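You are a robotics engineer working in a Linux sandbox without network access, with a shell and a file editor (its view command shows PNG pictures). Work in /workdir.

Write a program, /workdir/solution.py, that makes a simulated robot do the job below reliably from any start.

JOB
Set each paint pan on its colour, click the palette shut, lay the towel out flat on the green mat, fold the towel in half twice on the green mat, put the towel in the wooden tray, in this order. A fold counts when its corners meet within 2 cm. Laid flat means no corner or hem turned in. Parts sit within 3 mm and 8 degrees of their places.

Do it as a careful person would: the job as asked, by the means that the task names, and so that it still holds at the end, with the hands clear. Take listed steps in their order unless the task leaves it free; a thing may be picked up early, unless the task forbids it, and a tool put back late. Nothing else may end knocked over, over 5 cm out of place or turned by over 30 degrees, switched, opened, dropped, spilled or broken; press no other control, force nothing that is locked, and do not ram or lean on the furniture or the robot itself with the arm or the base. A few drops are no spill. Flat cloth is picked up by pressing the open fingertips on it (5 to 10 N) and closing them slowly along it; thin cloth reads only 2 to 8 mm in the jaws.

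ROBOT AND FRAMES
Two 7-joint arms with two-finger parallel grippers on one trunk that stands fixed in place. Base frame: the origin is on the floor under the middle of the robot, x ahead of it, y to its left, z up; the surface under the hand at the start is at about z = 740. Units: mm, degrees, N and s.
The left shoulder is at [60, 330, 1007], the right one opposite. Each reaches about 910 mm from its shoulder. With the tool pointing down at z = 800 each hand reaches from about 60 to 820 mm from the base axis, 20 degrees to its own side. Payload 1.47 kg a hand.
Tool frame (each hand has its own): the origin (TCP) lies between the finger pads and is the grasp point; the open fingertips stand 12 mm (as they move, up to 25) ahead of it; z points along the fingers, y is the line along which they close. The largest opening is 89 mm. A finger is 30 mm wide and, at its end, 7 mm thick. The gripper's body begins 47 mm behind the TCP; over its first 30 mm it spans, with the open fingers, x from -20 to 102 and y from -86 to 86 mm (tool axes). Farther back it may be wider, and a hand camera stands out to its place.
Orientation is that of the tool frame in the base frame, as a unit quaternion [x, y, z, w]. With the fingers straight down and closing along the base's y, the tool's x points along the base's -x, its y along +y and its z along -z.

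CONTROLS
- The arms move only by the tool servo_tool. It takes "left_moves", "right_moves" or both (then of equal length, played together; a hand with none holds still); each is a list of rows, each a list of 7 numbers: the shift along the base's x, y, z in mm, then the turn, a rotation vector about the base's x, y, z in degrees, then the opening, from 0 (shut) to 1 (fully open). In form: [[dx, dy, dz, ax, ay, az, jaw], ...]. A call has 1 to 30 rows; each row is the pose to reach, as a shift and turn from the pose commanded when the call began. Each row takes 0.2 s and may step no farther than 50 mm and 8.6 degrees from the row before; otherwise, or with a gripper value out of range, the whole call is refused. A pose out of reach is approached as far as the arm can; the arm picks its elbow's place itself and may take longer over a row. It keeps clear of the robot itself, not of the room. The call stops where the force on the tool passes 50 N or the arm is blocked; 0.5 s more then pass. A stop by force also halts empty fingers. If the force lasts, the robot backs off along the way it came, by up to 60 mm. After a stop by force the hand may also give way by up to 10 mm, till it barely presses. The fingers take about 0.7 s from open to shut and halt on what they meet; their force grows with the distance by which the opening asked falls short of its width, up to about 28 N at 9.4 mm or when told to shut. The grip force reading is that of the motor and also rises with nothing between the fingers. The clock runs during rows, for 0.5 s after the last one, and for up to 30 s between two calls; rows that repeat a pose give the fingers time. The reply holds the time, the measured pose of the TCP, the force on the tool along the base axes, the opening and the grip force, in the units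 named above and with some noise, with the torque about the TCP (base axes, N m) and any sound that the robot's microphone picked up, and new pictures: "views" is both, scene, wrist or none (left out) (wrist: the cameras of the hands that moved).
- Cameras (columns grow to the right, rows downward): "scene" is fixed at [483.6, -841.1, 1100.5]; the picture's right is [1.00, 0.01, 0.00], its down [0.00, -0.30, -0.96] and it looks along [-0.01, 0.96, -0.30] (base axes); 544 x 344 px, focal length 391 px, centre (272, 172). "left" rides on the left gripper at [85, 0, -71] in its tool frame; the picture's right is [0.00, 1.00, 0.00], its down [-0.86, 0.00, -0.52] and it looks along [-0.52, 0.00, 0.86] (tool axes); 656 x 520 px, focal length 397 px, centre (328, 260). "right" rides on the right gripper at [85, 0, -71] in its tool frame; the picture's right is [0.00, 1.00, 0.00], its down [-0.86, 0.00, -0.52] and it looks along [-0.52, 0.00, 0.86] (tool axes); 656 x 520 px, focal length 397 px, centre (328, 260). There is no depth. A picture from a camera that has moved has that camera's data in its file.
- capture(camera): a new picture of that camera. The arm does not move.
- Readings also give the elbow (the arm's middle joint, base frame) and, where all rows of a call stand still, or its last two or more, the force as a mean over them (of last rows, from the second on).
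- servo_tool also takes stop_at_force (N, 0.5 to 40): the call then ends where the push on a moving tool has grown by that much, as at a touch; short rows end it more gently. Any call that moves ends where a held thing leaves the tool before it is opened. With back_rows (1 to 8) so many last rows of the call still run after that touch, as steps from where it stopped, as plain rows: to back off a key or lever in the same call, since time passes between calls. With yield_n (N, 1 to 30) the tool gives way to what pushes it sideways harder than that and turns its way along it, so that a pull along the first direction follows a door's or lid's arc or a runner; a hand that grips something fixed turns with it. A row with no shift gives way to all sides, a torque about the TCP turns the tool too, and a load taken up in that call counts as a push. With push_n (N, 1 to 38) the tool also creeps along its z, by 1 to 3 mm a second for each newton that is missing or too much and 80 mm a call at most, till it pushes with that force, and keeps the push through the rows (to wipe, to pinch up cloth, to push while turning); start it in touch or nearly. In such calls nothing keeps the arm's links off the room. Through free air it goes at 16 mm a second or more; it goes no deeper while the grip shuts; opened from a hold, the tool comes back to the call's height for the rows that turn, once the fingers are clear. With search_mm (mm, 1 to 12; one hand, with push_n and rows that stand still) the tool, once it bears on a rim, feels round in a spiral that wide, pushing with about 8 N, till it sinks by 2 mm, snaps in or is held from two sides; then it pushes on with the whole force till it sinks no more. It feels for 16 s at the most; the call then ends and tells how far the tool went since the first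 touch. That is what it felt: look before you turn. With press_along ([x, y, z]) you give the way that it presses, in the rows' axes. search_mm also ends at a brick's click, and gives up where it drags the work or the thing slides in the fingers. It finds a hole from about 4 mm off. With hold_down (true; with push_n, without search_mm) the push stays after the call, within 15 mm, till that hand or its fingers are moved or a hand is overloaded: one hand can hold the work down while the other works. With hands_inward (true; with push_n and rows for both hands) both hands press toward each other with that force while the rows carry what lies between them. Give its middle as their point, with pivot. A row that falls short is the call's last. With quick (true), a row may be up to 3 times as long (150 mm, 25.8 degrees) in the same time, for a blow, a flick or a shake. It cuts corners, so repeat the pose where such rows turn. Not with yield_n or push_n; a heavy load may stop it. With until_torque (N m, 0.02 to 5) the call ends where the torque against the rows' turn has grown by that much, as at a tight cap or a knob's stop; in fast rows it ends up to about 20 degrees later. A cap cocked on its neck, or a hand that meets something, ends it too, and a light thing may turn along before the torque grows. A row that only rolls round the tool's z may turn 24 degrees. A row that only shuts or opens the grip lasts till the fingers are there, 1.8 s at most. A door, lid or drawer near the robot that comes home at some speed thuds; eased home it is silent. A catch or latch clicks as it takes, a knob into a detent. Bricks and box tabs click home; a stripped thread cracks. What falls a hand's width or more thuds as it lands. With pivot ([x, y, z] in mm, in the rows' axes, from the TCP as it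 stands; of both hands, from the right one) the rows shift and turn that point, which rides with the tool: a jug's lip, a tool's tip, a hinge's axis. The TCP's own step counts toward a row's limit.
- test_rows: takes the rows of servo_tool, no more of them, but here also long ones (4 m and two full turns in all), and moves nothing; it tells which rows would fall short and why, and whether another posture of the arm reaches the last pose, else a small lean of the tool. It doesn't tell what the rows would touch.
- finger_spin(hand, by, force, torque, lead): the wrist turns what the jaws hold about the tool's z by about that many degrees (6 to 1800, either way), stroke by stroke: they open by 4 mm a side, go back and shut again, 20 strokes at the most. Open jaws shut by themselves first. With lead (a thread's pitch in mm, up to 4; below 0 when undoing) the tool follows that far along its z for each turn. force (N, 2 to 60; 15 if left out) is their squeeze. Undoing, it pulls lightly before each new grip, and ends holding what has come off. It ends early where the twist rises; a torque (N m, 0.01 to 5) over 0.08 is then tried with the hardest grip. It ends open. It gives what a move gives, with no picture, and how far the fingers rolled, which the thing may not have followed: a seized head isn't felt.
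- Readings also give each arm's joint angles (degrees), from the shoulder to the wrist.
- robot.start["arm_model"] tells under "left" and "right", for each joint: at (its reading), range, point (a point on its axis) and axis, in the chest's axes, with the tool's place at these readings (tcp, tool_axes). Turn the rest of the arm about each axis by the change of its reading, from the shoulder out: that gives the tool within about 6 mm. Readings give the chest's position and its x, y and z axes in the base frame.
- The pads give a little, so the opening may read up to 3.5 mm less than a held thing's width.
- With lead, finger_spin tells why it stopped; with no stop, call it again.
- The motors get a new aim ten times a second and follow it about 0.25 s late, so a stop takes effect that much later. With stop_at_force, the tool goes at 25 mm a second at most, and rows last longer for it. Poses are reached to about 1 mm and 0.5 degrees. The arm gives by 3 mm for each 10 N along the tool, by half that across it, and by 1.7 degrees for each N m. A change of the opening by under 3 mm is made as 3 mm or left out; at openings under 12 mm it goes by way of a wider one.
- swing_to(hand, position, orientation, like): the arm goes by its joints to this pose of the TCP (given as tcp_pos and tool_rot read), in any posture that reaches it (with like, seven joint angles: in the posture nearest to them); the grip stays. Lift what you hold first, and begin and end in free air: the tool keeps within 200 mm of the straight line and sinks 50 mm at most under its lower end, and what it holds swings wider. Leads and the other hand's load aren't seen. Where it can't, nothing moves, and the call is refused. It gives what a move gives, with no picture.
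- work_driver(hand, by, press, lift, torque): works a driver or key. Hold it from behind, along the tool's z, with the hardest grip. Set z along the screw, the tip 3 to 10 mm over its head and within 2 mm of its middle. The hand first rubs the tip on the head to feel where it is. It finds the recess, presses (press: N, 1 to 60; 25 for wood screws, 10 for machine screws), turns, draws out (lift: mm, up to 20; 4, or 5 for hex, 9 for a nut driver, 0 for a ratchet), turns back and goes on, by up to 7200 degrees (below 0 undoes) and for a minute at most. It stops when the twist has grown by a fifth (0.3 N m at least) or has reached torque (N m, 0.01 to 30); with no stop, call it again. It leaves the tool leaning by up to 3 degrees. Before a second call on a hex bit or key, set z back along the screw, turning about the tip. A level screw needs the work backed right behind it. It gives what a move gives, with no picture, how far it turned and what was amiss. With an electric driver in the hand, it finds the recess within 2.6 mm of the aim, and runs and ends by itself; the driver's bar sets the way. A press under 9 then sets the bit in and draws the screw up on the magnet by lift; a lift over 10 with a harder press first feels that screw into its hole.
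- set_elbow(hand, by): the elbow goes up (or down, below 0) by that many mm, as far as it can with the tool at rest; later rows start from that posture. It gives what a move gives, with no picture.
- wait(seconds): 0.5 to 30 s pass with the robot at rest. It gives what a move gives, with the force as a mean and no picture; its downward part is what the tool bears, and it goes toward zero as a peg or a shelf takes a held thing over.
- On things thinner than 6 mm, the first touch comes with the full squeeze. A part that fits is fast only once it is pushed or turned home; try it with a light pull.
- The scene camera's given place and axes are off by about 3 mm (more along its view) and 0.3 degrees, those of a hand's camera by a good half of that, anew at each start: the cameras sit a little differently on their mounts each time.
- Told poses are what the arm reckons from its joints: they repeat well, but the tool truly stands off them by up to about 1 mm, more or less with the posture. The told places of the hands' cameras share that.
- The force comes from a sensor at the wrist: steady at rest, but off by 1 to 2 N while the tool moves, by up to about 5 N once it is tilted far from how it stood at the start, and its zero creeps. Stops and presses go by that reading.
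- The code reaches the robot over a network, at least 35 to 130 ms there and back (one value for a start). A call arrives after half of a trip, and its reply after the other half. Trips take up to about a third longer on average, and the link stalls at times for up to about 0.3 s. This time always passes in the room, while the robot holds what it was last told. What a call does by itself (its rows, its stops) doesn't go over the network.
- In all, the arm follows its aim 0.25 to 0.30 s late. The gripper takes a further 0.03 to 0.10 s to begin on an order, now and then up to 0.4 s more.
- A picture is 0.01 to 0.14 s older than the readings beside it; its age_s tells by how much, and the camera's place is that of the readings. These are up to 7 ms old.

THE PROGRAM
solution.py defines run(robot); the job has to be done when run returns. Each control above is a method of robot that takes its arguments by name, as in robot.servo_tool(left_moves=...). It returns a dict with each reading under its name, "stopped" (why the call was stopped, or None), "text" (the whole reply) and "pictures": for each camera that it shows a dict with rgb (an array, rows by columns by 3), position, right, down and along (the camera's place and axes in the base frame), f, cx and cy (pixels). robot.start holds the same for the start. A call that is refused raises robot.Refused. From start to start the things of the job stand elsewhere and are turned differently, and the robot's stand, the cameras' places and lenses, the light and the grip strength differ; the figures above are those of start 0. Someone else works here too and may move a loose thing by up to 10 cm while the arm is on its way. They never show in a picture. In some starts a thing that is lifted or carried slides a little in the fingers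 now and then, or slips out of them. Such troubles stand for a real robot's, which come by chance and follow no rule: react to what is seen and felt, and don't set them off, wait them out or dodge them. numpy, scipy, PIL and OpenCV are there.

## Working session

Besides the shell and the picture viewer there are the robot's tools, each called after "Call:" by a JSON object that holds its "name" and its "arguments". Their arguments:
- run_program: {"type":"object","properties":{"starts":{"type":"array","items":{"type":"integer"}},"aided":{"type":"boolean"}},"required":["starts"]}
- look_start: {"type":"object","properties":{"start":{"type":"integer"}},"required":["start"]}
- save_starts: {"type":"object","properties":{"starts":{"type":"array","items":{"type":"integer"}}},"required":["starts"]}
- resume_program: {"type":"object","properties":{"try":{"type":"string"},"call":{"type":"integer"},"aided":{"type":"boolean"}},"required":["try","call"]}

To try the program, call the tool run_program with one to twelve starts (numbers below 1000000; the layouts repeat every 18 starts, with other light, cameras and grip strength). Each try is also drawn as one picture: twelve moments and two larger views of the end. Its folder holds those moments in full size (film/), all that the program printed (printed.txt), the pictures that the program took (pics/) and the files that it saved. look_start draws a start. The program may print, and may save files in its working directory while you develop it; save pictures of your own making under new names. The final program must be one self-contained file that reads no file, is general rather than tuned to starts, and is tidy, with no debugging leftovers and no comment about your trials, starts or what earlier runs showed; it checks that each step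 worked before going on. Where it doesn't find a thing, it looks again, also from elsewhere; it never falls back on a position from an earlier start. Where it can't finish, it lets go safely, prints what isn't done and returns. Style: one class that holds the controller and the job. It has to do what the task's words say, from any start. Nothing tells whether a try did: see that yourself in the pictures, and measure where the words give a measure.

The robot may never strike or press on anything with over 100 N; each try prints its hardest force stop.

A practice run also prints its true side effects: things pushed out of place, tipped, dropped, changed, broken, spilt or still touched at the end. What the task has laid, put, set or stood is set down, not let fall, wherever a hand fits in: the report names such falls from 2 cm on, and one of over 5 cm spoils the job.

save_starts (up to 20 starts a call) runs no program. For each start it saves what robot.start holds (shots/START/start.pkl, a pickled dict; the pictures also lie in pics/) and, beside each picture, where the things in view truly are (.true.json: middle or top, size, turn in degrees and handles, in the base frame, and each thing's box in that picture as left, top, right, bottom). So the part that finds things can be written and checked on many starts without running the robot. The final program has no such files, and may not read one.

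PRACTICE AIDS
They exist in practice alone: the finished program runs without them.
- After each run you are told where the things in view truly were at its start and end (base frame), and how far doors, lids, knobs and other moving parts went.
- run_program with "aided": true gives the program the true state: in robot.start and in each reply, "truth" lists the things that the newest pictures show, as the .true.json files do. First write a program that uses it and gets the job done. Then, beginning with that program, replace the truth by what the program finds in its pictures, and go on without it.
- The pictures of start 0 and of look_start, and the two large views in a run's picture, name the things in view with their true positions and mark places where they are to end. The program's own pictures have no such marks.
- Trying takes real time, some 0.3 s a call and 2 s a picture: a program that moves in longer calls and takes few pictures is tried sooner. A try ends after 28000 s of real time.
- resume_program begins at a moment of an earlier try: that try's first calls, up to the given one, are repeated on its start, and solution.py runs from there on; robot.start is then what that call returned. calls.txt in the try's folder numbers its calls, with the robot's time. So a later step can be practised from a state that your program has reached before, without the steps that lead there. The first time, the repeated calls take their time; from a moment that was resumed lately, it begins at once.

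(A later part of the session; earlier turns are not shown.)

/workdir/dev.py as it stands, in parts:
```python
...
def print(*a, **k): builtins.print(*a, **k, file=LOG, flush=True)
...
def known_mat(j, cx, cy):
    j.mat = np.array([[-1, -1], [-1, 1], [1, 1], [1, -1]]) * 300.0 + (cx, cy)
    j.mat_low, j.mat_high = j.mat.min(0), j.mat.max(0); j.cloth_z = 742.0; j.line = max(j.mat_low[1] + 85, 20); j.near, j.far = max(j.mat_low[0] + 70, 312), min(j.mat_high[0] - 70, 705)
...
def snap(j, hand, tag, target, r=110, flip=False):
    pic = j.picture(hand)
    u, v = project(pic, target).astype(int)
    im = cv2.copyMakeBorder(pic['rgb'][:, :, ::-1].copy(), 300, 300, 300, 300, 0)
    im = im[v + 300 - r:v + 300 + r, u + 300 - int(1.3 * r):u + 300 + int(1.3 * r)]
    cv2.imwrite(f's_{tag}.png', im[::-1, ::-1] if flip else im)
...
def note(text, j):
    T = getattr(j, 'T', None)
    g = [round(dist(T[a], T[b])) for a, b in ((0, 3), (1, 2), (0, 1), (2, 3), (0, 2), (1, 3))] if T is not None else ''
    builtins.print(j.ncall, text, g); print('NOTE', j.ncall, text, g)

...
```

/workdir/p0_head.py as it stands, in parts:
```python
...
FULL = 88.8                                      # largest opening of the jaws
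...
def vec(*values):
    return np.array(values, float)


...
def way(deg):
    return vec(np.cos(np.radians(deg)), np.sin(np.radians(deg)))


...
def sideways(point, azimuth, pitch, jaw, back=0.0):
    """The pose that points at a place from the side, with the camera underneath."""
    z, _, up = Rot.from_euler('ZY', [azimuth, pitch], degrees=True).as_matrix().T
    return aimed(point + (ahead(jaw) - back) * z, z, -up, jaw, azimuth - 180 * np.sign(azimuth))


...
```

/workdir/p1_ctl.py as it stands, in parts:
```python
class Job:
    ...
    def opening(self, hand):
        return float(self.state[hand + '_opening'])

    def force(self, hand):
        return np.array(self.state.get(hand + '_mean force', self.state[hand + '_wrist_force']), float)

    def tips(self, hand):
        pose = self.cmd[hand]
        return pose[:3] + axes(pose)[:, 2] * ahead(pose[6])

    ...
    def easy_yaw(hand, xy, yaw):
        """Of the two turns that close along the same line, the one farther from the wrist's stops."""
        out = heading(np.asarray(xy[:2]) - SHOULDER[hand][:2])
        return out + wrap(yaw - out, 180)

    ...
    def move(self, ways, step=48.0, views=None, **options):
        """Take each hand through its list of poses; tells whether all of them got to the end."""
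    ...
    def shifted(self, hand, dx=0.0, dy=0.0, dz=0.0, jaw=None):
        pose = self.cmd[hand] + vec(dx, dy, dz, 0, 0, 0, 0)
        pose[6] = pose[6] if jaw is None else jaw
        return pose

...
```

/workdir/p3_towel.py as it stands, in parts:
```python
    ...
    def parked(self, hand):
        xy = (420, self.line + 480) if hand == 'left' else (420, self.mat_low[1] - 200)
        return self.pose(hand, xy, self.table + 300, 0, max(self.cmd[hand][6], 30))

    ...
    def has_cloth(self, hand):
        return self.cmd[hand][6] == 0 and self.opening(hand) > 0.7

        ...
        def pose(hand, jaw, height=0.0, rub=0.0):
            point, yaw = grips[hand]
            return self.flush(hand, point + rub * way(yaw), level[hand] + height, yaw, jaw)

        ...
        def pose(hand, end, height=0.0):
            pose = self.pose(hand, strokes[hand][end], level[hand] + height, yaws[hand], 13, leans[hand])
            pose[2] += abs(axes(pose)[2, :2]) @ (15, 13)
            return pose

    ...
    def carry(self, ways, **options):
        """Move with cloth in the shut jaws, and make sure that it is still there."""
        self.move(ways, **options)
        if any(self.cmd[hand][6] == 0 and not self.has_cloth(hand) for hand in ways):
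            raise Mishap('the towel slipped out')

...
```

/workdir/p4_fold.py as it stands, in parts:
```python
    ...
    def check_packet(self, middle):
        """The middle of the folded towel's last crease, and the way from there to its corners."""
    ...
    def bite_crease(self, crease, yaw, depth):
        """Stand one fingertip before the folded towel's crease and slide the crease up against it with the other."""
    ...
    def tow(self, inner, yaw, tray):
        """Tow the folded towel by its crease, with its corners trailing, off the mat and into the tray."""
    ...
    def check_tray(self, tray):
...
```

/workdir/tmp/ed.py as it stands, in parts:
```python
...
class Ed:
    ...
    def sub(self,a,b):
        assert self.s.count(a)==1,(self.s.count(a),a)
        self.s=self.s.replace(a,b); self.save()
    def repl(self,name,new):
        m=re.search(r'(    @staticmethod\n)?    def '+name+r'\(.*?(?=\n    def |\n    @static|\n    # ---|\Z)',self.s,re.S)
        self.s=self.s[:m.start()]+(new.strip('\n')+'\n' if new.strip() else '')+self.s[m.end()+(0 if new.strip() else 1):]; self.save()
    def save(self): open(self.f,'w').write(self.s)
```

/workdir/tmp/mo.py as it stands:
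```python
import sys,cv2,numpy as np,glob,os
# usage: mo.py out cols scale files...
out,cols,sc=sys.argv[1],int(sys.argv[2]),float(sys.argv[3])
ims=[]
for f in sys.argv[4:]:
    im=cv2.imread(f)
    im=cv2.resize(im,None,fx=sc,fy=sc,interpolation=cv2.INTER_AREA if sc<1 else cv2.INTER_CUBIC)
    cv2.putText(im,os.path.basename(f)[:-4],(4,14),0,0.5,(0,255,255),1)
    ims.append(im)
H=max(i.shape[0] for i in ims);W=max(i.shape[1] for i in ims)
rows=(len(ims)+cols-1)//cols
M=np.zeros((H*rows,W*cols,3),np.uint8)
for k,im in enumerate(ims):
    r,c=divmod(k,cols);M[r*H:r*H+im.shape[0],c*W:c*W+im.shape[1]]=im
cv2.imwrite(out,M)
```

```bash
cd /workdir && cat p0_head.py p1_ctl.py
```

```text
"""Fill and shut a paint palette, then spread, fold and put away a towel."""
import cv2
import numpy as np
from scipy import interpolate, ndimage, optimize
from scipy.spatial.transform import Rotation as Rot

HANDS = ('left', 'right')
OTHER = {'left': 'right', 'right': 'left'}
SIDE = {'left': 1.0, 'right': -1.0}
SHOULDER = {'left': np.array([60.0, 330.0, 1007.0]), 'right': np.array([60.0, -330.0, 1007.0])}
FULL = 88.8                                      # largest opening of the jaws
EYE = np.array([85.0, 0.0, -71.0])               # hand camera in the tool frame
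GAZE = np.array([-0.515, 0.0, 0.857])            # and the way it looks
WELLS, PITCH = 7, 23.0                           # the palette's row of wells
WELL, FRAME, FRAME_TOP = (21.0, 32.0), (167.0, 41.0), 11.0
PAN_LENGTH, PAN_TOP, PAN_SEAT = 30.0, 15.0, 5.0   # a pan, and the height of a well's floor
SLAB = (16.4, 27.2)                              # the paint in it
LID, LID_TOP = (176.0, 50.0), 19.5
TRAY, TRAY_TOP = (250.0, 195.0), 25.0
TOWEL = (400.0, 300.0)
SLANT = 45.0                                     # the way the doubled towel is laid, so that both hands reach its end


class Unfinished(Exception):
    """A step of the job could not be done."""


class Mishap(Exception):
    """A try at a step went wrong; the step can be begun again."""


def vec(*values):
    return np.array(values, float)


def unit(v):
    v = np.asarray(v, float)
    return v / max(np.linalg.norm(v), 1e-9)


def dist(a, b):
    return float(np.linalg.norm(np.asarray(a, float) - b))


def heading(v):
    return float(np.degrees(np.arctan2(v[1], v[0])))


def way(deg):
    return vec(np.cos(np.radians(deg)), np.sin(np.radians(deg)))


def wrap(deg, period=360.0):
    return (deg + period / 2) % period - period / 2


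def disc(radius):
    return cv2.getStructuringElement(cv2.MORPH_ELLIPSE, (2 * radius + 1, 2 * radius + 1))


def opened(mask, radius):
    return cv2.morphologyEx(mask.astype(np.uint8), cv2.MORPH_OPEN, disc(radius)) > 0


def closed(mask, radius):
    return cv2.morphologyEx(mask.astype(np.uint8), cv2.MORPH_CLOSE, disc(radius)) > 0


def grown(mask, radius):
    return cv2.dilate(mask.astype(np.uint8), disc(radius)) > 0


def largest(mask):
    labels, count = ndimage.label(mask)
    if count == 0:
        return mask
    return labels == 1 + np.argmax(np.bincount(labels.ravel())[1:])


def axes(pose):
    """Tool axes of a pose [x, y, z, yaw of the camera's side, lean along x, lean along y, opening]."""
    lean = Rot.from_rotvec([pose[5], -pose[4], 0], degrees=True)
    return (lean * Rot.from_euler('z', pose[3], degrees=True)).as_matrix() @ np.diag([1.0, -1.0, -1.0])


def swing(a, b):
    """The turn in degrees from one pose to another, if it went at its fastest rate all the way."""
    frames = Rot.from_matrix([axes(pose) for pose in np.linspace(a, b, 9)])
    return 8 * np.degrees((frames[1:] * frames[:-1].inv()).magnitude().max())


def ahead(opening):
    """How far the fingertips stand ahead of the TCP; they swing on a link as they close."""
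    return np.sqrt(55.0 ** 2 - (opening / 2 - 8.9) ** 2) - 30.0


def aimed(tips, z, x, jaw, near):
    """The pose with the fingertips at tips and these tool axes, and with its yaw nearest to near."""
    lean = unit(z[:2]) * np.degrees(np.arccos(np.clip(-z[2], -1, 1)))
    side = Rot.from_rotvec([lean[1], -lean[0], 0], degrees=True).inv().apply(x)
    return vec(*(tips - z * ahead(jaw)), near + wrap(heading(side) - near), *lean, jaw)


def sideways(point, azimuth, pitch, jaw, back=0.0):
    """The pose that points at a place from the side, with the camera underneath."""
    z, _, up = Rot.from_euler('ZY', [azimuth, pitch], degrees=True).as_matrix().T
    return aimed(point + (ahead(jaw) - back) * z, z, -up, jaw, azimuth - 180 * np.sign(azimuth))


def hem_axes(tilt, roll):
    """The ways into the doubled towel and along its short hem, when that end is tilted up and rolled."""
    return Rot.from_euler('ZYX', [SLANT, tilt, -roll], degrees=True).as_matrix().T[:2]


def project(pic, points):
    d = np.asarray(points, float) - pic['position']
    depth = np.maximum(d @ pic['along'], 1.0)
    return np.stack([pic['cx'] + pic['f'] * (d @ pic['right']) / depth,
                     pic['cy'] + pic['f'] * (d @ pic['down']) / depth], -1)


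def ray_to(pic, pixels):
    px = np.asarray(pixels, float)
    return (pic['along'] + (px[..., :1] - pic['cx']) / pic['f'] * pic['right']
            + (px[..., 1:] - pic['cy']) / pic['f'] * pic['down'])


def on_plane(pic, pixels, z):
    ray = ray_to(pic, pixels)
    return (pic['position'] + ray * (z - pic['position'][2]) / np.minimum(ray[..., 2:], -1e-6))[..., :2]


def crossing(a, u, b, v):
    """The point where the rays from a along u and from b along v come nearest, and by how much they miss."""
    s, t = np.linalg.lstsq(np.stack([u, -v], 1), b - a, rcond=None)[0]
    return (a + s * u + b + t * v) / 2, dist(a + s * u, b + t * v)


def plan_view(pic, low, high, z, cell=1.0):
    """The picture as it falls on the level plane z: colours, where it is valid, and each cell's place."""
    x, y = np.meshgrid(np.arange(low[0], high[0], cell), np.arange(low[1], high[1], cell), indexing='ij')
    px = project(pic, np.dstack([x, y, np.full_like(x, z)])).astype(np.float32) - 0.5
    rgb = cv2.remap(pic['rgb'].astype(np.float32), px, None, cv2.INTER_LINEAR)
    seen = cv2.remap(pic['clear'].astype(np.uint8), px, None, cv2.INTER_NEAREST) > 0
    return rgb, seen, np.dstack([x, y])


def chroma(rgb):
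    """Log ratios of green to red and of green to blue, which shade leaves alone."""
    log = np.log(np.asarray(rgb, np.float32) + 6.0)
    return np.stack([log[..., 1] - log[..., 0], log[..., 1] - log[..., 2]], -1)


def placed(place, points):
    """Points given in the frame of a thing that stands at place = (x, y, yaw)."""
    points = np.asarray(points, float)
    return place[:2] + points[..., :1] * way(place[2]) + points[..., 1:] * way(place[2] + 90)


def border(size, middle=(0.0, 0.0), gap=1.0):
    """Points along a rectangle's sides, each with its outward normal."""
    rows = []
    for k in (0, 1):
        half = size[1 - k] / 2 - 1.5
        for run in np.linspace(-half, half, int(2 * half / gap) + 1):
            for sign in (-1, 1):
                rows.append([*np.roll([sign * size[k] / 2, run], k) + middle, *np.roll([sign, 0], k)])
    return np.array(rows, float)


def fit_edges(pic, inside, edges, guess, z, slack=(4.0, 6.0), depth=0.7, wall=0.0):
    """The place near guess where a thing's top edges lie best on the picture, and how well they do (0 to 1).

    inside is a picture that falls by about 1 across an edge. Where a side is in view, its edge counts less;
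    for a thing of one colour, wall is the height of that side, and its lower edge is taken.
    """
    inside = np.where(pic['clear'], inside, np.nan).astype(np.float32)
    outward = placed(vec(0, 0, guess[2]), edges[:, 2:])
    facing = ((pic['position'][:2] - placed(guess, edges[:, :2])) * outward).sum(1)
    weight = np.where(facing > 0.1 * (pic['position'][2] - z), 1.0 if wall else 0.35, 1.0)
    level = (z - wall * (facing > 0))[:, None]
    probes = np.stack([edges[:, :2] - depth * edges[:, 2:], edges[:, :2] + depth * edges[:, 2:]])
    best, shift, turn = np.array(guess, float), *slack
    for count in (int(shift / depth) + 1, 2, 2, 2):
        grid = np.stack(np.meshgrid(*[np.linspace(-shift, shift, 2 * count + 1)] * 2), -1).reshape(-1, 2)
        found = []
        for yaw in best[2] + np.unique(np.linspace(-turn, turn, 7 if count > 2 else 5)):
            xy = placed(vec(*best[:2], yaw), probes)[:, None] + grid[:, None]
            px = project(pic, np.concatenate([xy, level + 0 * xy[..., :1]], -1)).astype(np.float32) - 0.5
            inner, outer = (cv2.remap(inside, p, None, cv2.INTER_LINEAR, borderValue=np.nan) for p in px)
            counts = np.isfinite(inner - outer) * weight
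            score = (np.tanh(np.nan_to_num(inner - outer)) * counts).sum(1) / (counts.sum(1) + 12)
            found.append((score.max(), *(best[:2] + grid[score.argmax()]), yaw))
        score, *best = max(found)
        best, shift, turn = np.array(best), shift / count, turn / 2.5
    return best, score


def colour_at(pic, place, size, z):
    """The median colour of a level rectangle."""
    grid = np.stack(np.meshgrid(*(np.linspace(-s / 2, s / 2, 9) for s in size)), -1)
    px = project(pic, np.dstack([placed(place, grid), np.full((9, 9), z)])).astype(np.float32) - 0.5
    return np.median(cv2.remap(pic['rgb'], px, None, cv2.INTER_LINEAR).reshape(-1, 3), axis=0)


def boxes(mask, xy, size, slack):
    """The places of those patches of a plan view's mask that are rectangles of about this size."""
    labels, _ = ndimage.label(mask)
    cell = dist(xy[0, 0], xy[0, 1])
    found = []
    for k in np.nonzero(np.bincount(labels.ravel())[1:] * cell ** 2 > 0.5 * (size[0] - slack) * (size[1] - slack))[0]:
        points = xy[labels == k + 1].astype(np.float32)
        middle, sides, yaw = cv2.minAreaRect(points)
        if (sides[0] > sides[1]) != (size[0] > size[1]):
            sides, yaw = sides[::-1], yaw + 90
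        if max(abs(np.subtract(sides, size))) < slack and len(points) * cell ** 2 > 0.7 * sides[0] * sides[1]:
            found.append(vec(*middle, yaw))
    return found
class Job:
    def __init__(self, robot):
        self.robot = robot
        self.state = robot.start
        self.cmd = {hand: self.measured(hand) for hand in HANDS}
        for pose in self.cmd.values():
            pose[6] *= pose[6] > 12
        self.table = 740.0
        self.mat = self.palette = None
        self.facing, self.heard = {}, ''
        self.sunk = {hand: 0.0 for hand in HANDS}
        self.filled, self.taken, self.gripped, self.bias = 0, None, PAN_LENGTH, vec(0, 0)

    # ------------------------------------------------------------------ moving

    def measured(self, hand):
        x, _, z = Rot.from_quat(self.state[hand + '_tool_rot']).as_matrix().T
        place, jaw = np.array(self.state[hand + '_tcp_pos'], float), self.opening(hand)
        guess = heading(place - SHOULDER[hand]) + SIDE[hand] * self.state[hand + '_joint angles'][6]
        return aimed(place + z * ahead(jaw), z, x, jaw, guess)

    def opening(self, hand):
        return float(self.state[hand + '_opening'])

    def force(self, hand):
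        return np.array(self.state.get(hand + '_mean force', self.state[hand + '_wrist_force']), float)

    def tips(self, hand):
        pose = self.cmd[hand]
        return pose[:3] + axes(pose)[:, 2] * ahead(pose[6])

    @staticmethod
    def reaches(hand, pose):
        along = axes(pose)[:, 2]
        wrist = pose[:3] - 247 * along - SHOULDER[hand]
        return np.linalg.norm(wrist - 76 * unit(wrist - along * (wrist @ along))) < 634

    @staticmethod
    def easy_yaw(hand, xy, yaw):
        """Of the two turns that close along the same line, the one farther from the wrist's stops."""
        out = heading(np.asarray(xy[:2]) - SHOULDER[hand][:2])
        return out + wrap(yaw - out, 180)

    def pose(self, hand, xy, z, yaw=None, jaw=None, lean=(0, 0), give=None):
        """The pose with the fingertips at xy, z. Where reach is short, the tool leans along give."""
        yaw = self.cmd[hand][3] if yaw is None else yaw
        jaw = self.cmd[hand][6] if jaw is None else jaw
        out = unit(np.asarray(xy[:2]) - SHOULDER[hand][:2])
        give = out if give is None else unit(give) * np.sign(out @ give)
        pose = vec(0, 0, 0, yaw, *lean, jaw)
        for _ in range(80):
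            pose[:3] = vec(xy[0], xy[1], z) - axes(pose)[:, 2] * ahead(jaw)
            if self.reaches(hand, pose):
                break
            pose[4:6] += give
        return pose

    def viewpoint(self, hand, eye, target, yaw=0.0, jaw=FULL, above=10.0):
        """The pose whose camera, near eye, has target some degrees above the picture's middle."""
        gaze = Rot.from_euler('y', above, degrees=True).apply(GAZE)
        eye, pose = np.array(eye, float), vec(0, 0, 0, yaw, 0, 0, jaw)
        for _ in range(60):
            for _ in range(8):
                pose[4:6] += np.degrees(unit(target - eye) - axes(pose) @ gaze)[:2]
            pose[:3] = eye - axes(pose) @ EYE
            if self.reaches(hand, pose):
                break
            eye += 8 * unit(SHOULDER[hand] - eye)
        return pose

    def call(self, name, **args):
        self.state = getattr(self.robot, name)(**args)
        self.heard += ' '.join(line for line in self.state['text'].split('\n') if line.startswith('heard'))
        return self.state

    def move(self, ways, step=48.0, views=None, **options):
        """Take each hand through its list of poses; tells whether all of them got to the end."""
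        ways = {hand: np.atleast_2d(np.array(poses, float)) for hand, poses in ways.items()}
        count = max(len(poses) for poses in ways.values())
        last = {hand: self.cmd[hand] for hand in ways}
        path = {hand: [] for hand in ways}
        for k, length in enumerate(np.broadcast_to(step, count)):
            goal = {hand: poses[min(k, len(poses) - 1)] for hand, poses in ways.items()}
            rows = max(max(dist(goal[h][:3], last[h][:3]) / length, swing(last[h], goal[h]) / 8.2) for h in ways)
            rows = max(1, int(np.ceil(rows - 1e-6)))
            for hand in ways:
                path[hand] += list(np.linspace(last[hand], goal[hand], rows + 1)[1:])
            last = goal
        while True:
            size = min(30, *(len(poses) for poses in path.values()))
            while any(dist(p[3:6], self.cmd[h][3:6]) > 170 for h in path for p in path[h][:size]):
                size -= 1
            part = {hand: poses[:size] for hand, poses in path.items()}
            path = {hand: poses[size:] for hand, poses in path.items()}
            final = not any(len(poses) for poses in path.values())
            if not self.play(part, **options, **({'views': views} if views and final else {})):
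                return False
            if final:
                return True

    def play(self, part, **options):
        rows = {}
        for hand, poses in part.items():
            back = axes(self.cmd[hand]).T
            rows[hand + '_moves'] = [
                [float(v) for v in (*(p[:3] - self.cmd[hand][:3]),
                                    *Rot.from_matrix(axes(p) @ back).as_rotvec(degrees=True),
                                    np.clip(p[6] / FULL, 0, 1))] for p in poses]
        reply = self.call('servo_tool', **rows, **options)
        whole = not reply['stopped'] and 'out of reach' not in reply['text']
        for hand, poses in part.items():
            self.cmd[hand] = poses[-1].copy()
            if not whole or 'push_n' in options:
                self.cmd[hand][:6] = self.measured(hand)[:6]
        return whole

    def untwist(self, hand):
        """With the hand high in free air, bring the elbow back into the arm's plane."""
        joints = self.state[hand + '_joint angles']
        if abs(joints[2]) > 40:
            out = heading(self.cmd[hand][:2] - SHOULDER[hand][:2])
            try:
                self.call('swing_to', hand=hand, position=self.state[hand + '_tcp_pos'],
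                          orientation=self.state[hand + '_tool_rot'], like=[out, 0, 0, 110, 0, 70, joints[6]])
            except self.robot.Refused:
                return
            self.cmd[hand][:6] = self.measured(hand)[:6]

    def shifted(self, hand, dx=0.0, dy=0.0, dz=0.0, jaw=None):
        pose = self.cmd[hand] + vec(dx, dy, dz, 0, 0, 0, 0)
        pose[6] = pose[6] if jaw is None else jaw
        return pose

    def pause(self, hands, rows=2, views=None):
        self.move({hand: [self.cmd[hand]] * rows for hand in hands}, views=views)

    # ------------------------------------------------------------------ seeing

    def picture(self, hand):
        """The hand camera's picture from where the hand is now, with its own fingers masked."""
        pictures = self.state.get('pictures') or {}
        pic = dict(pictures[hand] if hand in pictures else self.robot.capture(camera=hand)['pictures'][hand])
        for key in ('position', 'right', 'down', 'along'):
            pic[key] = np.array(pic[key], float)
        pic['position'] += self.sunk[hand] * pic['along']
        pic['clear'] = self.finger_mask(pic, self.opening(hand))
        return pic

    @staticmethod
    def finger_mask(pic, opening):
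        lens = dict(pic, position=EYE, right=vec(0, 1, 0), down=np.cross(GAZE, [0, 1, 0]), along=GAZE)
        clear = np.ones(pic['rgb'].shape[:2], np.uint8)
        half, end = opening / 2, ahead(opening)
        for sign in (-1, 1):
            for solid in ([(16, half - 1, end + 1), (16, half + 8, end + 1), (16, half - 1, end - 50), (16, half + 8, end - 50)],
                          [(16, half, end - 19), (16, half + 12, end - 19), (16, half, end - 50), (16, half + 13, end - 50)],
                          [(15, half + 2, end - 42), (15, half + 18, end - 44), (15, 14, -66), (15, 42, -66)]):
                points = [(s * x, sign * y, z) for x, y, z in solid for s in (-1, 1)]
                cv2.fillConvexPoly(clear, cv2.convexHull(project(lens, points).astype(np.int32)), 0)
        clear[[0, -1]] = 0
        clear[:, [0, -1]] = 0
        return clear > 0
```

```bash
cd /workdir && cat dev.py body.py tmp/body_towel.py; cat mk.sh tmp/lg.sh; diff tmp/p4_v1.py p4_fold.py
```

```text
import time, pickle, builtins
LOG = open('log.txt', 'w') if __import__('os').getcwd().count('runs') else None
def print(*a, **k): builtins.print(*a, **k, file=LOG, flush=True)
def show(self, rgb, mask, seen=None):
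    im = np.clip(rgb[:, :, ::-1], 0, 255).astype(np.uint8).copy()
    if seen is not None: im[~seen] //= 2
    cs, _ = cv2.findContours(mask.astype(np.uint8), cv2.RETR_LIST, cv2.CHAIN_APPROX_NONE)
    cv2.drawContours(im, cs, -1, (0, 0, 255), 1)
    self.shown = getattr(self, 'shown', 0) + 1
    cv2.imwrite(f'v{self.shown:02d}_{self.ncall}.png', im[::-1, ::-1])
def truth(r):
    for t in r.get('truth', []):
        if t['name'] == 'towel':
            T = np.array(t['own_corners'])
            print('    TOWEL', T.astype(int).tolist(), t['lies_open'], t['top_z'], [round(dist(T[a], T[b])) for a, b in ((0, 3), (1, 2), (0, 1), (2, 3), (0, 2), (1, 3))])
            return np.array(t['own_corners'])
def call(self, name, **kw):
    t = time.time(); c0 = self.state['clock']
    self.state = r = getattr(self.robot, name)(**kw)
    self.ncall += 1
    self.heard += ' '.join(line for line in self.state['text'].split('\n') if line.startswith('heard'))
    notes = [l[:70] for l in r['text'].split('\n') if not l.startswith(('left_', 'right_', 'chest', 'clock', 'left joints', 'right joints'))]
    print(f"[{self.ncall} {name[:5]} t={r['clock']} +{r['clock']-c0:.1f} real {time.time()-t:.0f}]", *[f"{h[0]} {' '.join(f'{v:g}' for v in self.measured(h).round(1))} F{np.round(self.force(h),1).tolist()} g{r[h+'_finger_force']:.0f} q{[int(r[h+'_joint angles'][i]) for i in (0,1,2,3,4,5,6)]}".replace(', ',',') for h in HANDS if h + '_moves' in kw or kw.get('hand') == h], *notes)
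    if r.get('pictures') and not getattr(self, 'quiet', 0): self.T = truth(r)
    return r
Job.show = show; Job.call = call; Job.ncall = 0
def known_mat(j, cx, cy):
    j.mat = np.array([[-1, -1], [-1, 1], [1, 1], [1, -1]]) * 300.0 + (cx, cy)
    j.mat_low, j.mat_high = j.mat.min(0), j.mat.max(0); j.cloth_z = 742.0; j.line = max(j.mat_low[1] + 85, 20); j.near, j.far = max(j.mat_low[0] + 70, 312), min(j.mat_high[0] - 70, 705)
def gaps(j):
    T = j.T[:, :2]
    print('   GAPS', [round(dist(T[a], T[b])) for a, b in ((0, 3), (1, 2), (0, 1), (2, 3), (0, 2), (1, 3))])
def snap(j, hand, tag, target, r=110, flip=False):
    pic = j.picture(hand)
    u, v = project(pic, target).astype(int)
    im = cv2.copyMakeBorder(pic['rgb'][:, :, ::-1].copy(), 300, 300, 300, 300, 0)
    im = im[v + 300 - r:v + 300 + r, u + 300 - int(1.3 * r):u + 300 + int(1.3 * r)]
    cv2.imwrite(f's_{tag}.png', im[::-1, ::-1] if flip else im)
def rep(j, tag, u, n):
    print('   UN', tag, (j.T[:, :2] @ u).round().astype(int).tolist(), (j.T[:, :2] @ n).round().astype(int).tolist(), j.T[:, 2].astype(int).tolist())
def halves(j, q):
    order = np.argsort(q @ way(45))
    return q[order[:2]].mean(0), q[order[2:]].mean(0)
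def gaps3(j):
    T = j.T
    print('   GAPS3', [round(dist(T[a], T[b])) for a, b in ((0, 3), (1, 2), (0, 1), (2, 3), (0, 2), (1, 3))])

def parts(j):
    for t in j.state.get('truth', []):
        if t['name'] in ('paint pan', 'palette lid', 'pocket palette'): print('   TRUE', t['name'], t['centre'], t['yaw'], t['tilt'], t['foot_top_z'])

def grey(j):
    pic = j.look_down(j.right_of_mat()[0], 430)
    tints = chroma(pic['rgb'][pic['clear']])
    j.grey = np.median(tints[(abs(tints) < 0.2).all(1)], axis=0); print('grey', j.grey)

def note(text, j):
    T = getattr(j, 'T', None)
    g = [round(dist(T[a], T[b])) for a, b in ((0, 3), (1, 2), (0, 1), (2, 3), (0, 2), (1, 3))] if T is not None else ''
    builtins.print(j.ncall, text, g); print('NOTE', j.ncall, text, g)

def show_tips(self, pic, cloth, seen, found):
    im = pic['rgb'][:, :, ::-1].copy(); im[~seen] //= 2
    cs, _ = cv2.findContours(cloth.astype(np.uint8), cv2.RETR_LIST, cv2.CHAIN_APPROX_NONE); cv2.drawContours(im, cs, -1, (0, 0, 255), 1)
    for f in found:
        for p in f: cv2.circle(im, (int(p[0]), int(p[1])), 4, (0, 255, 255), 1)
    self.shown = getattr(self, 'shown', 0) + 1
    cv2.imwrite(f't{self.shown:02d}_{self.ncall}.png', im[::-1, ::-1][:330])
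Job.show_tips = show_tips

def run(robot):
    j = Job(robot); self = j
    known_mat(j, 490, 205); j.grey = vec(-0.026, -0.028)
    yaw = 46.85
    crease = vec(451.1, 160.7) - 3.5 * way(yaw)
    tray = vec(316.6, -253.4, 90)
    p = crease + 14 * way(yaw)
    j.move({'left': j.parked('left')})
    j.pinch({'right': (p, yaw)}, 44, j.cloth_z + 4, 9)
    j.pause(['right'], 2, 'wrist')
    note(f'CREASE {self.opening("right")} {self.state["right_finger_force"]}', self)
    j.tow(p, yaw, tray)
    j.check_tray(tray)
    note('DONE', j)

def run(robot):
    j = Job(robot)
    j.find_mat(); grey(j)
    try:
        j.tidy_towel()
        note('DONE', j)
    except (Unfinished, Mishap) as e:
        builtins.print('UNFINISHED', e)
#!/bin/bash
cd /workdir; cat p0_head.py p1_ctl.py $(ls p2_*.py 2>/dev/null) p3_towel.py $(ls p4_*.py 2>/dev/null) dev.py exp.py body.py > solution.py; python3 -m py_compile solution.py; date
#!/bin/bash
# lg.sh run_start : log without call lines (keeps notes)
grep -v '^\[[0-9]* ' /workdir/runs/$1/log.txt | sed 's/array//g; s/np.float64//g; s/\(\.[0-9][0-9]\)[0-9]*/\1/g; s/, /,/g' | cut -c1-${2:-150}
grep '^\[[0-9]* ' /workdir/runs/$1/log.txt | grep -i 'out of reach\|stopped\|block' | sed 's/F\[[^]]*\]//g' | cut -c1-260
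108,110c108,110
<     def tow(self, crease, yaw, tray):
<         """Bite the folded towel's crease and tow it, with its corners trailing, off the mat and into the tray."""
<         turn, inner = self.easy_yaw('right', crease, yaw + 90) - yaw, crease + 27 * way(yaw)
---
>     def bite_crease(self, crease, yaw, depth):
>         """Stand one fingertip before the folded towel's crease and slide the crease up against it with the other."""
>         turned, stop = self.easy_yaw('right', crease, yaw + 90), crease - 8 * way(yaw)
113,114c113,128
<             return self.pose('right', inner - jaw / 2 * way(yaw) + rub * way(yaw + 90),
<                              self.cloth_z + height + 2.8 - jaw / 32, yaw + turn, jaw, lean=3.6 * way(yaw))
---
>             return self.pose('right', stop + jaw / 2 * way(yaw) + rub * way(yaw + 90), self.cloth_z + height + jaw / 32,
>                              turned, jaw, lean=3.6 * way(yaw))
> 
>         span = depth + 8
>         self.move({'right': [bite(span, height) for height in (80, 25, 8, 0, 0, 0)], 'left': self.parked('left')},
>                   step=[48] + [30] * 5)
>         height = -np.clip(0.5 * (5 - self.force('right')[2]), -4, 4)
>         jaws = (*np.linspace(span, 13, int(span / 6)), 0, 0, 0, 0)
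>         self.carry({'right': [bite(jaw, height, 0.6 * (-1) ** k) for k, jaw in enumerate(jaws)]})
>         self.carry({'right': [self.shifted('right', dz=15)] * 3}, views='wrist')
>         note(f'CREASE {self.opening("right")} {self.state["right_finger_force"]}', self)
>         return stop
> 
>     def tow(self, inner, yaw, tray):
>         """Tow the folded towel by its crease, with its corners trailing, off the mat and into the tray."""
>         turned = self.cmd['right'][3]
117c131
<             return self.pose('right', xy, self.cloth_z + height, yaw + turn + wrap(back - yaw), 0, lean=lean * way(back))
---
>             return self.pose('right', xy, self.cloth_z + height, turned + wrap(back - yaw), 0, lean=lean * way(back))
119,122d132
<         self.move({'right': [bite(44, 80), bite(44, 25), bite(44, 8)] + [bite(44, 0)] * 3,
<                    'left': self.parked('left')}, step=[48] + [30] * 5)
<         height = -np.clip(0.3 * (3 - self.force('right')[2]), -4, 2)
<         self.carry({'right': [bite(jaw, height, 0.6 * (-1) ** k) for k, jaw in enumerate((44, 36, 28, 20, 13, 0, 0, 0))]})
127a138
>         note(f'TOW {self.opening("right")} {self.state["right_finger_force"]}', self)
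129c140
<                               for run, height, lean in ((-28, 50, 40), (-78, 22, 35), (-78, 15, 35))]}, step=24)
---
>                               for run, height, lean in ((-24, 50, 40), (-68, 22, 35), (-68, 15, 35))]}, step=24)
```

```bash
cd /workdir && cat > exp.py <<'EOF'
def ushift(j, yaw, tag):
    T = j.T[:, :2]
    u, n = T @ way(yaw), T @ way(yaw + 90)
    builtins.print(tag, 'u', (u - u.mean()).round().astype(int).tolist(), 'n', (n - n.mean()).round().astype(int).tolist(), 'mean', round(u.mean()), 'z', (j.T[:, 2] - 742).round().astype(int).tolist(), 'jaw', j.opening('right'), j.state['right_finger_force'])

def bite_in(j, crease, yaw, depth, press=3.0, lean=3.6, slow=4, flick=0.0):
    turned, inner = j.easy_yaw('right', crease, yaw + 90), crease + depth * way(yaw)
    span = depth + 15
    def bite(jaw, height, rub=0.0, tilt=lean):
        return j.pose('right', inner - jaw / 2 * way(yaw) + rub * way(yaw + 90), j.cloth_z + height + 2.8 - jaw / 2 * np.sin(np.radians(tilt)), turned, jaw, lean=tilt * way(yaw))
    j.move({'right': [bite(span, h) for h in (80, 25, 8, 0, 0, 0)]}, step=[48] + [30] * 5)
    f0 = j.force('right')[2]
    height = -np.clip(0.3 * (press - f0), -4, 2)
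    jaws = (*np.arange(span, 12, -slow), 0, 0, 0, 0)
    j.move({'right': [bite(jaw, height, 0.6 * (-1) ** k) for k, jaw in enumerate(jaws)]})
    builtins.print('  f0', f0, 'end', j.force('right'), j.opening('right'))
    return inner
EOF
cat > body.py <<'EOF'

def run(robot):
    j = Job(robot); self = j
    known_mat(j, 490, 205); j.grey = vec(-0.026, -0.028)
    yaw = 46.85
    crease = vec(451.1, 160.7) - 3.5 * way(yaw)
    j.move({'left': sideways(vec(*(crease + 200 * way(yaw + 90)), 742 + 130), yaw - 90, 45, FULL)}, views='wrist')
    ushift(j, yaw, 'before')
    for depth in (15, 19, 23):
        inner = bite_in(j, crease, yaw, depth)
        j.move({'right': [j.shifted('right', dz=12)] * 2, 'left': j.cmd['left']}, views='wrist')
        snap(j, 'left', f'{depth}a', vec(*inner, 750), 60, True)
        ushift(j, yaw, f'bit {depth}')
        if j.has_cloth('right'):
            j.move({'right': j.pose('right', inner - 70 * way(yaw), 742 + 50, lean=30 * way(yaw)), 'left': j.cmd['left']}, step=30, views='wrist')
            snap(j, 'left', f'{depth}b', j.tips('right'), 90, True)
            ushift(j, yaw, f'towed {depth}')
            if j.has_cloth('right'): break
EOF
./mk.sh
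```

```text
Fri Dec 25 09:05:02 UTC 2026
```

Call:
{"name": "resume_program", "arguments": {"try": "069_start11", "call": 122, "aided": true}}

```text
start 11: the program ran to its end; ended at 319 s after 5 calls; force stops 0; side effects: paint towel is still touched; picture: runs/077_start11/film.png
truly, at the start (base frame, mm): pocket palette middle [465.0, -210.0, 745.0], turned -90.0 degrees; paint pan middle [527.0, -108.0, 747.0], turned -81.0 degrees; paint pan middle [525.0, -167.0, 747.0], turned -105.0 degrees; paint pan middle [534.0, -267.0, 747.0], turned -88.0 degrees; paint pan middle [456.0, -343.0, 747.0], turned -176.0 degrees; paint pan middle [591.0, -148.0, 747.0], turned -103.0 degrees; paint pan middle [613.0, -202.0, 747.0], turned -90.0 degrees; paint pan middle [532.0, -215.0, 747.0], turned -140.0 degrees; palette lid middle [604.0, -334.0, 750.0], turned 9.0 degrees; towel middle [776.0, -204.0, 758.0], its own corners [[776.0, -160.0, 747.0], [831.0, -310.0, 741.0], [779.0, -236.0, 769.0], [701.0, -89.0, 743.0]], 25% lying open; green mat top [490.0, 205.0, 742.0], turned 90.0 degrees; cloth tray top [318.0, -250.0, 745.0], turned -90.0 degrees; wooden tray middle [318.0, -250.0, 752.0], turned -90.0 degrees
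truly, at the end (base frame, mm): pocket palette middle [465.0, -210.0, 745.0], turned -90.0 degrees; paint pan middle [527.0, -108.0, 747.0], turned -81.0 degrees; paint pan middle [534.0, -267.0, 747.0], turned -88.0 degrees; paint pan middle [591.0, -148.0, 747.0], turned -103.0 degrees; paint pan middle [613.0, -202.0, 747.0], turned -90.0 degrees; paint pan middle [532.0, -215.0, 747.0], turned -140.0 degrees; palette lid middle [604.0, -334.0, 750.0], turned 9.0 degrees; towel middle [473.0, 174.0, 753.0], its own corners [[483.0, 289.0, 746.0], [494.0, 285.0, 743.0], [493.0, 284.0, 745.0], [487.0, 287.0, 746.0]], 25% lying open; green mat top [490.0, 205.0, 742.0], turned 90.0 degrees; fabric stamp middle [242.0, 565.0, 766.0], turned -76.0 degrees; wooden tray middle [318.0, -250.0, 752.0], turned -90.0 degrees; stamp holder middle [325.0, 665.0, 750.0], turned -90.0 degrees
before u [-2, 2, 1, -1] n [6, -4, -4, 2] mean 617 z [4, 1, 3, 4] jaw 88.4 0.1
  f0 4.07 end [-1.6 -2.1  9.1] 4.4
bit 15 u [-2, 2, 1, -1] n [6, -4, -4, 2] mean 619 z [4, 1, 3, 4] jaw 2.0 12.2
towed 15 u [-2, 2, 1, -1] n [6, -4, -4, 2] mean 543 z [4, 1, 3, 4] jaw 1.7 10.8
```

```bash
cd /workdir && python3 tmp/mo.py tmp/m.png 2 2 runs/077_start11/s_15a.png runs/077_start11/s_15b.png; cat runs/077_start11/log.txt | cut -c1-200
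```

```text
[1 servo t=308.2 +5.4 real 9] l 325.3 280.6 920.8 109.4 31.4 -24.8 88.7 F[0.3,0.0,0.2] g0 q[34,-115,-73,180,-70,75,144] left hand out of reach, approached as far as the arm can: row 15 (row 
    TOWEL [[525, 351, 746], [536, 347, 743], [535, 346, 745], [529, 349, 746]] 0.27 761.0 [4, 2, 12, 7, 11, 8]
[2 servo t=313.5 +5.3 real 12] r 448.7 158 771.5 136.9 2.5 2.7 30.3 F[0.4,0.0,4.1] g0 q[48,40,3,93,-3,42,-83]
[3 servo t=315.9 +2.4 real 13] r 458.8 170 775.7 137.1 2.8 2.8 4.4 F[-1.6,-2.1,9.1] g18 q[48,43,3,88,-3,44,-83]
[4 servo t=317.7 +1.8 real 9] l 325.3 280.6 920.8 109.4 31.4 -24.8 88.7 F[0.1,0.1,0.2] g0 q[34,-115,-73,180,-70,75,144] r 457.2 167.7 782.1 137 2.5 2.6 2 F[0.6,0.3,0.6] g12 q[48,42,3,88,-3,45,-83]
    TOWEL [[526, 352, 746], [537, 348, 743], [536, 347, 745], [530, 350, 746]] 0.26 766.0 [4, 2, 12, 7, 11, 8]
[5 servo t=319.2 +1.5 real 10] l 324.4 280.1 920.6 109.2 31.4 -24.9 88.7 F[0.4,0.0,0.3] g0 q[33,-115,-73,181,-70,75,144] r 401.9 108.2 813.5 136.9 20.6 21.6 1.7 F[0.9,-1.1,-2.0] g11 q[61,20,-11,134,-1
    TOWEL [[483, 289, 746], [494, 285, 743], [493, 284, 745], [487, 287, 746]] 0.25 795.0 [4, 2, 12, 7, 11, 8]
```

View /workdir/tmp/m.png

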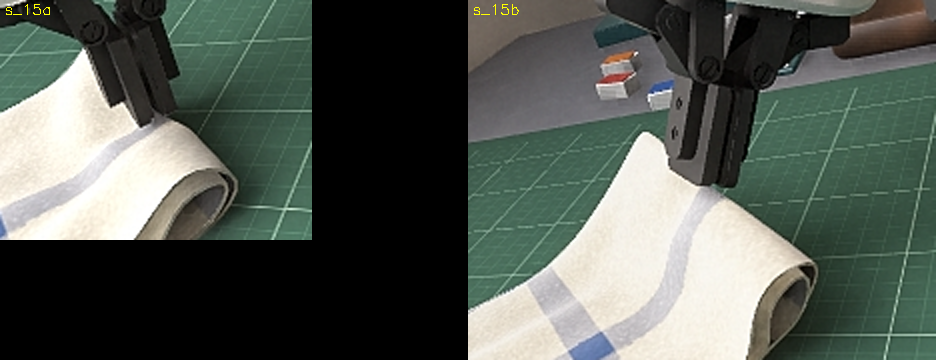

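```bash
cd /workdir && grep -n '^\[7[5-9] \|^\[8[0-4] \|MISHAP\|FOLDED' runs/069_start8/log.txt | cut -c1-260 | head -20; grep -h 'left the\|slipped\|leaves\|lost' runs/0[5-7]*/log.txt | sed 's/.*\] //' | cut -c1-200 | sort | uniq -c | sort -rn | head
```

```text
133:[75 servo t=196.3 +2.4 real 6] l 538.4 326.6 817.1 -45 0.1 -0 12.8 F[-0.5,-0.1,0.2] g0 q[6,14,-6,125,2,39,-46]
134:[76 servo t=199.2 +2.9 real 5] l 418 232.1 1108.3 -0.1 28.1 -0.1 89 F[0.8,-0.1,0.6] g0 q[7,-42,9,139,-1,55,16] r 419.6 -348.4 1064.9 0.1 -0.1 -0 28.5 F[0.1,0.0,-0.2] g0 q[15,-23,-14,123,-5,80,2]
137:NOTE 76 FOLDED [6, 2, 11, 14, 12, 13]
138:[77 servo t=200.7 +1.5 real 3] r 345.2 -297.8 1065.2 -0.1 31.1 -0.4 89 F[0.3,0.1,0.1] g0 q[13,-67,-1,158,-9,58,14]
141:[78 servo t=206.9 +6.2 real 12] l 420.4 499.3 1052.2 -0.1 -0.1 0.1 89 F[-0.1,-0.1,-0.1] g0 q[0,-17,-21,119,-6,77,-19] r 459.2 159.4 768.3 138.2 2.4 2.9 43.2 F[-0.2,-0.1,2.7] g0 q[41,43,11,90,-11,43,-80]
142:[79 servo t=209.1 +2.2 real 15] r 474.2 175.5 771.2 138.3 2.7 2.6 6.1 F[-1.0,-0.9,4.3] g4 q[42,47,11,83,-12,47,-80]
143:[80 servo t=210.7 +1.6 real 11] r 423.5 123.3 803 137.5 14.3 15.4 0 F[0.1,0.1,0.0] g18 q[42,25,8,121,-18,13,-71] stopped in row 4 (right hand): the held thing left the tool; the comma
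145:NOTE 80 MISHAP the towel slipped out [9, 2, 11, 17, 11, 16]
146:[81 servo t=212.2 +1.5 real 2] l 420.1 499.6 1052.1 -0.1 0 0.1 89 F[-0.5,-0.1,-0.1] g0 q[0,-17,-21,119,-6,76,-19]
147:[82 servo t=216.6 +4.4 real 5] r 420.2 -349.2 1064.8 -0.2 0.2 0.2 31.4 F[0.0,0.2,0.6] g0 q[0,-23,-2,123,0,79,-2]
148:[83 servo t=220.2 +3.6 real 5] r 414 149.1 1066 -0.1 30.9 -0 89 F[0.3,0.0,0.3] g0 q[19,15,50,93,-44,69,81]
150:[84 swing t=223.0 +2.8 real 3] r 414.1 148.9 1066.3 0.1 30.9 0 89 F[0.4,-0.1,0.4] g0 q[69,10,-7,95,-29,62,73]
420:NOTE 214 MISHAP no long hem was found [16, 35, 385, 383, 392, 378]
688:NOTE 345 MISHAP the towel does not come to lie flat [258, 296, 385, 369, 498, 435]
955:NOTE 482 MISHAP no long hem was found [231, 274, 359, 362, 495, 138]
1210:NOTE 612 MISHAP no long hem was found [247, 266, 355, 383, 492, 143]
1472:NOTE 745 MISHAP no long hem was found [230, 235, 367, 363, 477, 166]
      1 stops so far: 6 stopped in row 9 (left hand): the held thing left the tool; the comman
      1 stopped in row 9 (right hand): the held thing left the tool; the comma
      1 stopped in row 8 (right hand): the held thing left the tool; the comma
      1 stopped in row 7 (right hand): the held thing left the tool; the comma
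      1 stopped in row 6 (right hand): the held thing left the tool; the comma
      1 stopped in row 5 (right hand): the held thing left the tool; the comma
      1 stopped in row 4 (right hand): the held thing left the tool; the comma
      1 stopped in row 4 (left hand): the held thing left the tool; the comman
      1 stopped in row 1 (left hand): the held thing left the tool; the comman
      1 left hand out of reach, approached as far as the arm can: row 9 (row 9 stopped in row 9 (left hand): the held thing left the tool; the comman
```

```bash
cd /workdir && cat tmp/ed.py && python3 - <<'EOF'
import sys; sys.path.insert(0,'tmp')
from ed import Ed
e = Ed('p4_fold.py')
e.repl('bite_crease', '''    def bite_crease(self, crease, yaw, depth):
        """Stand one fingertip on the folded towel's crease and close the other one on it; returns their place.

        A deeper bite would pleat the top layers and draw their corners back.
        """
        turned, inner = self.easy_yaw('right', crease, yaw + 90), crease + depth * way(yaw)

        def bite(jaw, height, rub=0.0):
            return self.pose('right', inner - jaw / 2 * way(yaw) + rub * way(yaw + 90),
                             self.cloth_z + height + 2.8 - jaw / 32, turned, jaw, lean=3.6 * way(yaw))

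        span = depth + 15
        self.move({'right': [bite(span, height) for height in (80, 25, 8, 0, 0, 0)], 'left': self.parked('left')},
                  step=[48] + [30] * 5)
        height = -np.clip(0.3 * (3 - self.force('right')[2]), -4, 2)
        jaws = (*np.arange(span, 12, -4), 0, 0, 0, 0)
        self.carry({'right': [bite(jaw, height, 0.6 * (-1) ** k) for k, jaw in enumerate(jaws)]})
        self.carry({'right': [self.shifted('right', dz=12)] * 2}, views='wrist')
        note(f'CREASE {self.opening("right")} {self.state["right_finger_force"]}', self)
        return inner
''')
e.sub("((-24, 50, 40), (-68, 22, 35), (-68, 15, 35))", "((-30, 50, 40), (-84, 22, 35), (-84, 15, 35))")
e.save() if hasattr(e,'save') else None
EOF
cat > body.py <<'EOF'

def run(robot):
    j = Job(robot); self = j
    known_mat(j, 490, 205); j.grey = vec(-0.026, -0.028)
    yaw = 46.85
    crease = vec(451.1, 160.7) - 3.5 * way(yaw)
    tray = vec(316.6, -253.4, 90)
    j.tow(j.bite_crease(crease, yaw, 15), yaw, tray)
    j.check_tray(tray)
    note('DONE', j); ushift(j, 90, 'end')
EOF
./mk.sh; grep -n "84, 22" p4_fold.py
```

```text
import re
class Ed:
    def __init__(self,f): self.f=f; self.s=open(f).read()
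    def sub(self,a,b):
        assert self.s.count(a)==1,(self.s.count(a),a)
        self.s=self.s.replace(a,b); self.save()
    def repl(self,name,new):
        m=re.search(r'(    @staticmethod\n)?    def '+name+r'\(.*?(?=\n    def |\n    @static|\n    # ---|\Z)',self.s,re.S)
        self.s=self.s[:m.start()]+(new.strip('\n')+'\n' if new.strip() else '')+self.s[m.end()+(0 if new.strip() else 1):]; self.save()
    def save(self): open(self.f,'w').write(self.s)
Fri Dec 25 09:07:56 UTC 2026
143:                              for run, height, lean in ((-30, 50, 40), (-84, 22, 35), (-84, 15, 35))]}, step=24)
```

Call:
{"name": "resume_program", "arguments": {"try": "069_start11", "call": 122, "aided": true}}

```text
start 11: the program ran to its end; ended at 330 s after 9 calls; force stops 0; side effects: none; picture: runs/078_start11/film.png
truly, at the start (base frame, mm): pocket palette middle [465.0, -210.0, 745.0], turned -90.0 degrees; paint pan middle [527.0, -108.0, 747.0], turned -81.0 degrees; paint pan middle [525.0, -167.0, 747.0], turned -105.0 degrees; paint pan middle [534.0, -267.0, 747.0], turned -88.0 degrees; paint pan middle [456.0, -343.0, 747.0], turned -176.0 degrees; paint pan middle [591.0, -148.0, 747.0], turned -103.0 degrees; paint pan middle [613.0, -202.0, 747.0], turned -90.0 degrees; paint pan middle [532.0, -215.0, 747.0], turned -140.0 degrees; palette lid middle [604.0, -334.0, 750.0], turned 9.0 degrees; towel middle [776.0, -204.0, 758.0], its own corners [[776.0, -160.0, 747.0], [831.0, -310.0, 741.0], [779.0, -236.0, 769.0], [701.0, -89.0, 743.0]], 25% lying open; green mat top [490.0, 205.0, 742.0], turned 90.0 degrees; cloth tray top [318.0, -250.0, 745.0], turned -90.0 degrees; wooden tray middle [318.0, -250.0, 752.0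], turned -90.0 degrees
truly, at the end (base frame, mm): pocket palette middle [465.0, -210.0, 745.0], turned -90.0 degrees; paint pan middle [527.0, -108.0, 747.0], turned -81.0 degrees; paint pan middle [525.0, -167.0, 747.0], turned -105.0 degrees; paint pan middle [534.0, -267.0, 747.0], turned -88.0 degrees; paint pan middle [456.0, -343.0, 747.0], turned -176.0 degrees; paint pan middle [591.0, -148.0, 747.0], turned -103.0 degrees; paint pan middle [613.0, -202.0, 747.0], turned -90.0 degrees; paint pan middle [532.0, -215.0, 747.0], turned -140.0 degrees; palette lid middle [604.0, -334.0, 750.0], turned 9.0 degrees; towel middle [315.0, -252.0, 749.0], its own corners [[229.0, -175.0, 748.0], [250.0, -156.0, 746.0], [250.0, -158.0, 748.0], [241.0, -158.0, 748.0]], 27% lying open; green mat top [490.0, 205.0, 742.0], turned 90.0 degrees; cloth tray top [318.0, -253.0, 745.0], turned -90.0 degrees; wooden tray middle [318.0, -253.0, 752.0], turned -90.0 degrees; folded t-shirt middle [510.0, 662.0, 771.0], turned -89.0 degrees; fabric stamp middle [242.0, 565.0, 766.0], turned -76.0 degrees; stamp holder middle [325.0, 665.0, 750.0], turned -90.0 degrees
3 CREASE 4.1 8.4 [16, 2, 24, 8, 23, 9]
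4 TOW 3.1 7.0 [18, 2, 27, 9, 26, 9]
9 DONE [21, 3, 28, 9, 27, 9]
end u [-13, 6, 4, 4] n [14, -8, -8, 2] mean -162 z [6, 4, 6, 6] jaw 88.7 0.0
```

```bash
cd /workdir && python3 - <<'EOF'
import sys; sys.path.insert(0,'tmp')
from ed import Ed
e = Ed('p4_fold.py')
e.repl('bite_crease', '''    def bite_crease(self, crease, yaw, depth, roll):
        """Roll the folded towel's crease back under one fingertip and close the other one on it; returns their place.

        So the hold is on the bottom layer, and the upper ones ride on that without being drawn back.
        """
        turned = self.easy_yaw('right', crease, yaw + 90)

        def bite(inner, jaw, height, rub=0.0):
            return self.pose('right', crease + (inner - jaw / 2) * way(yaw) + rub * way(yaw + 90),
                             self.cloth_z + height + 2.8 - jaw / 32, turned, jaw, lean=3.6 * way(yaw))

        span = depth + roll + 14
        self.move({'right': [bite(depth, span, height) for height in (80, 28, 8, 0, 0, 0)], 'left': self.parked('left')},
                  step=[48] + [30] * 5)
        height = -np.clip(0.3 * (3 - self.force('right')[2]), -4, 2)
        self.carry({'right': [bite(inner, span, height) for inner in np.linspace(depth, depth + roll, 4)]
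                    + [bite(depth + roll, jaw, height, 0.6 * (-1) ** k)
                       for k, jaw in enumerate((*np.arange(span, 12, -5), 0, 0, 0, 0))]})
        note(f'SHUT {self.opening("right")} {self.force("right")}', self)
        self.carry({'right': [self.shifted('right', dz=12)] * 2}, views='wrist')
        note(f'CREASE {self.opening("right")} {self.state["right_finger_force"]}', self)
        return crease + (depth + roll) * way(yaw)
''')
EOF
cat > body.py <<'EOF'

def run(robot):
    j = Job(robot); self = j
    known_mat(j, 490, 205); j.grey = vec(-0.026, -0.028)
    yaw = 46.85
    crease = vec(451.1, 160.7) - 3.5 * way(yaw)
    for k, (depth, roll) in enumerate([(6, 14), (6, 14), (4, 20), (6, 14)]):
        try:
            inner = j.bite_crease(crease + (0, 12, -12, 0)[k] * way(yaw + 90), yaw, depth, roll)
            ushift(j, yaw, f'bit {depth} {roll}')
            j.carry({'right': [j.pose('right', inner - 45 * way(yaw), 742 + 55, lean=30 * way(yaw))] * 2}, step=30, views='wrist')
            ushift(j, yaw, f'towed')
            j.carry({'right': [j.pose('right', inner - 62 * way(yaw), 742 + 15, lean=35 * way(yaw))] * 2}, step=30)
        except Mishap as m:
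            builtins.print('slip')
        loose, back = self.shifted('right', jaw=16), -way(yaw)
        self.move({'right': [loose, loose, loose + vec(*(18 * back), 22, 0, 0, 0, 0), loose + vec(*(45 * back), 90, 0, 0, 0, 0)]}, step=[20, 20, 15, 40])
        try: crease, yaw = j.check_packet(crease + 50 * way(yaw))
        except Mishap as m: builtins.print(m); return
        ushift(j, yaw, f'free {crease.round()} {yaw:.0f}')
        if crease[1] < -40: break
EOF
./mk.sh; for r in 069_start11 069_start13 069_start10 069_start8; do grep -B3 'NOTE.*FOLDED' runs/$r/log.txt | grep 'TOWEL\|packet' | cut -c1-120; done
```

```text
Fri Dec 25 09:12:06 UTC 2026
    TOWEL [[525, 351, 746], [536, 347, 743], [535, 346, 745], [529, 349, 746]] 0.27 761.0 [4, 2, 12, 7, 11, 8]
packet 46.84760665893555 203.35850194619195 159.08470538653808 30850
    TOWEL [[542, 424, 746], [542, 425, 745], [540, 423, 743], [536, 427, 748]] 0.26 768.0 [7, 3, 1, 8, 4, 7]
packet 46.864784240722656 204.893199874113 154.43579968751587 30521
    TOWEL [[543, 358, 751], [538, 351, 743], [543, 354, 747], [552, 350, 745]] 0.26 761.0 [13, 7, 12, 10, 6, 14]
packet 46.684688568115234 206.44830199745843 156.86827552634819 31474
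    TOWEL [[532, 349, 746], [540, 357, 745], [541, 356, 743], [529, 353, 750]] 0.27 764.0 [6, 2, 11, 14, 12, 13]
packet 48.012786865234375 205.3721730523846 157.8756766687004 31303
```

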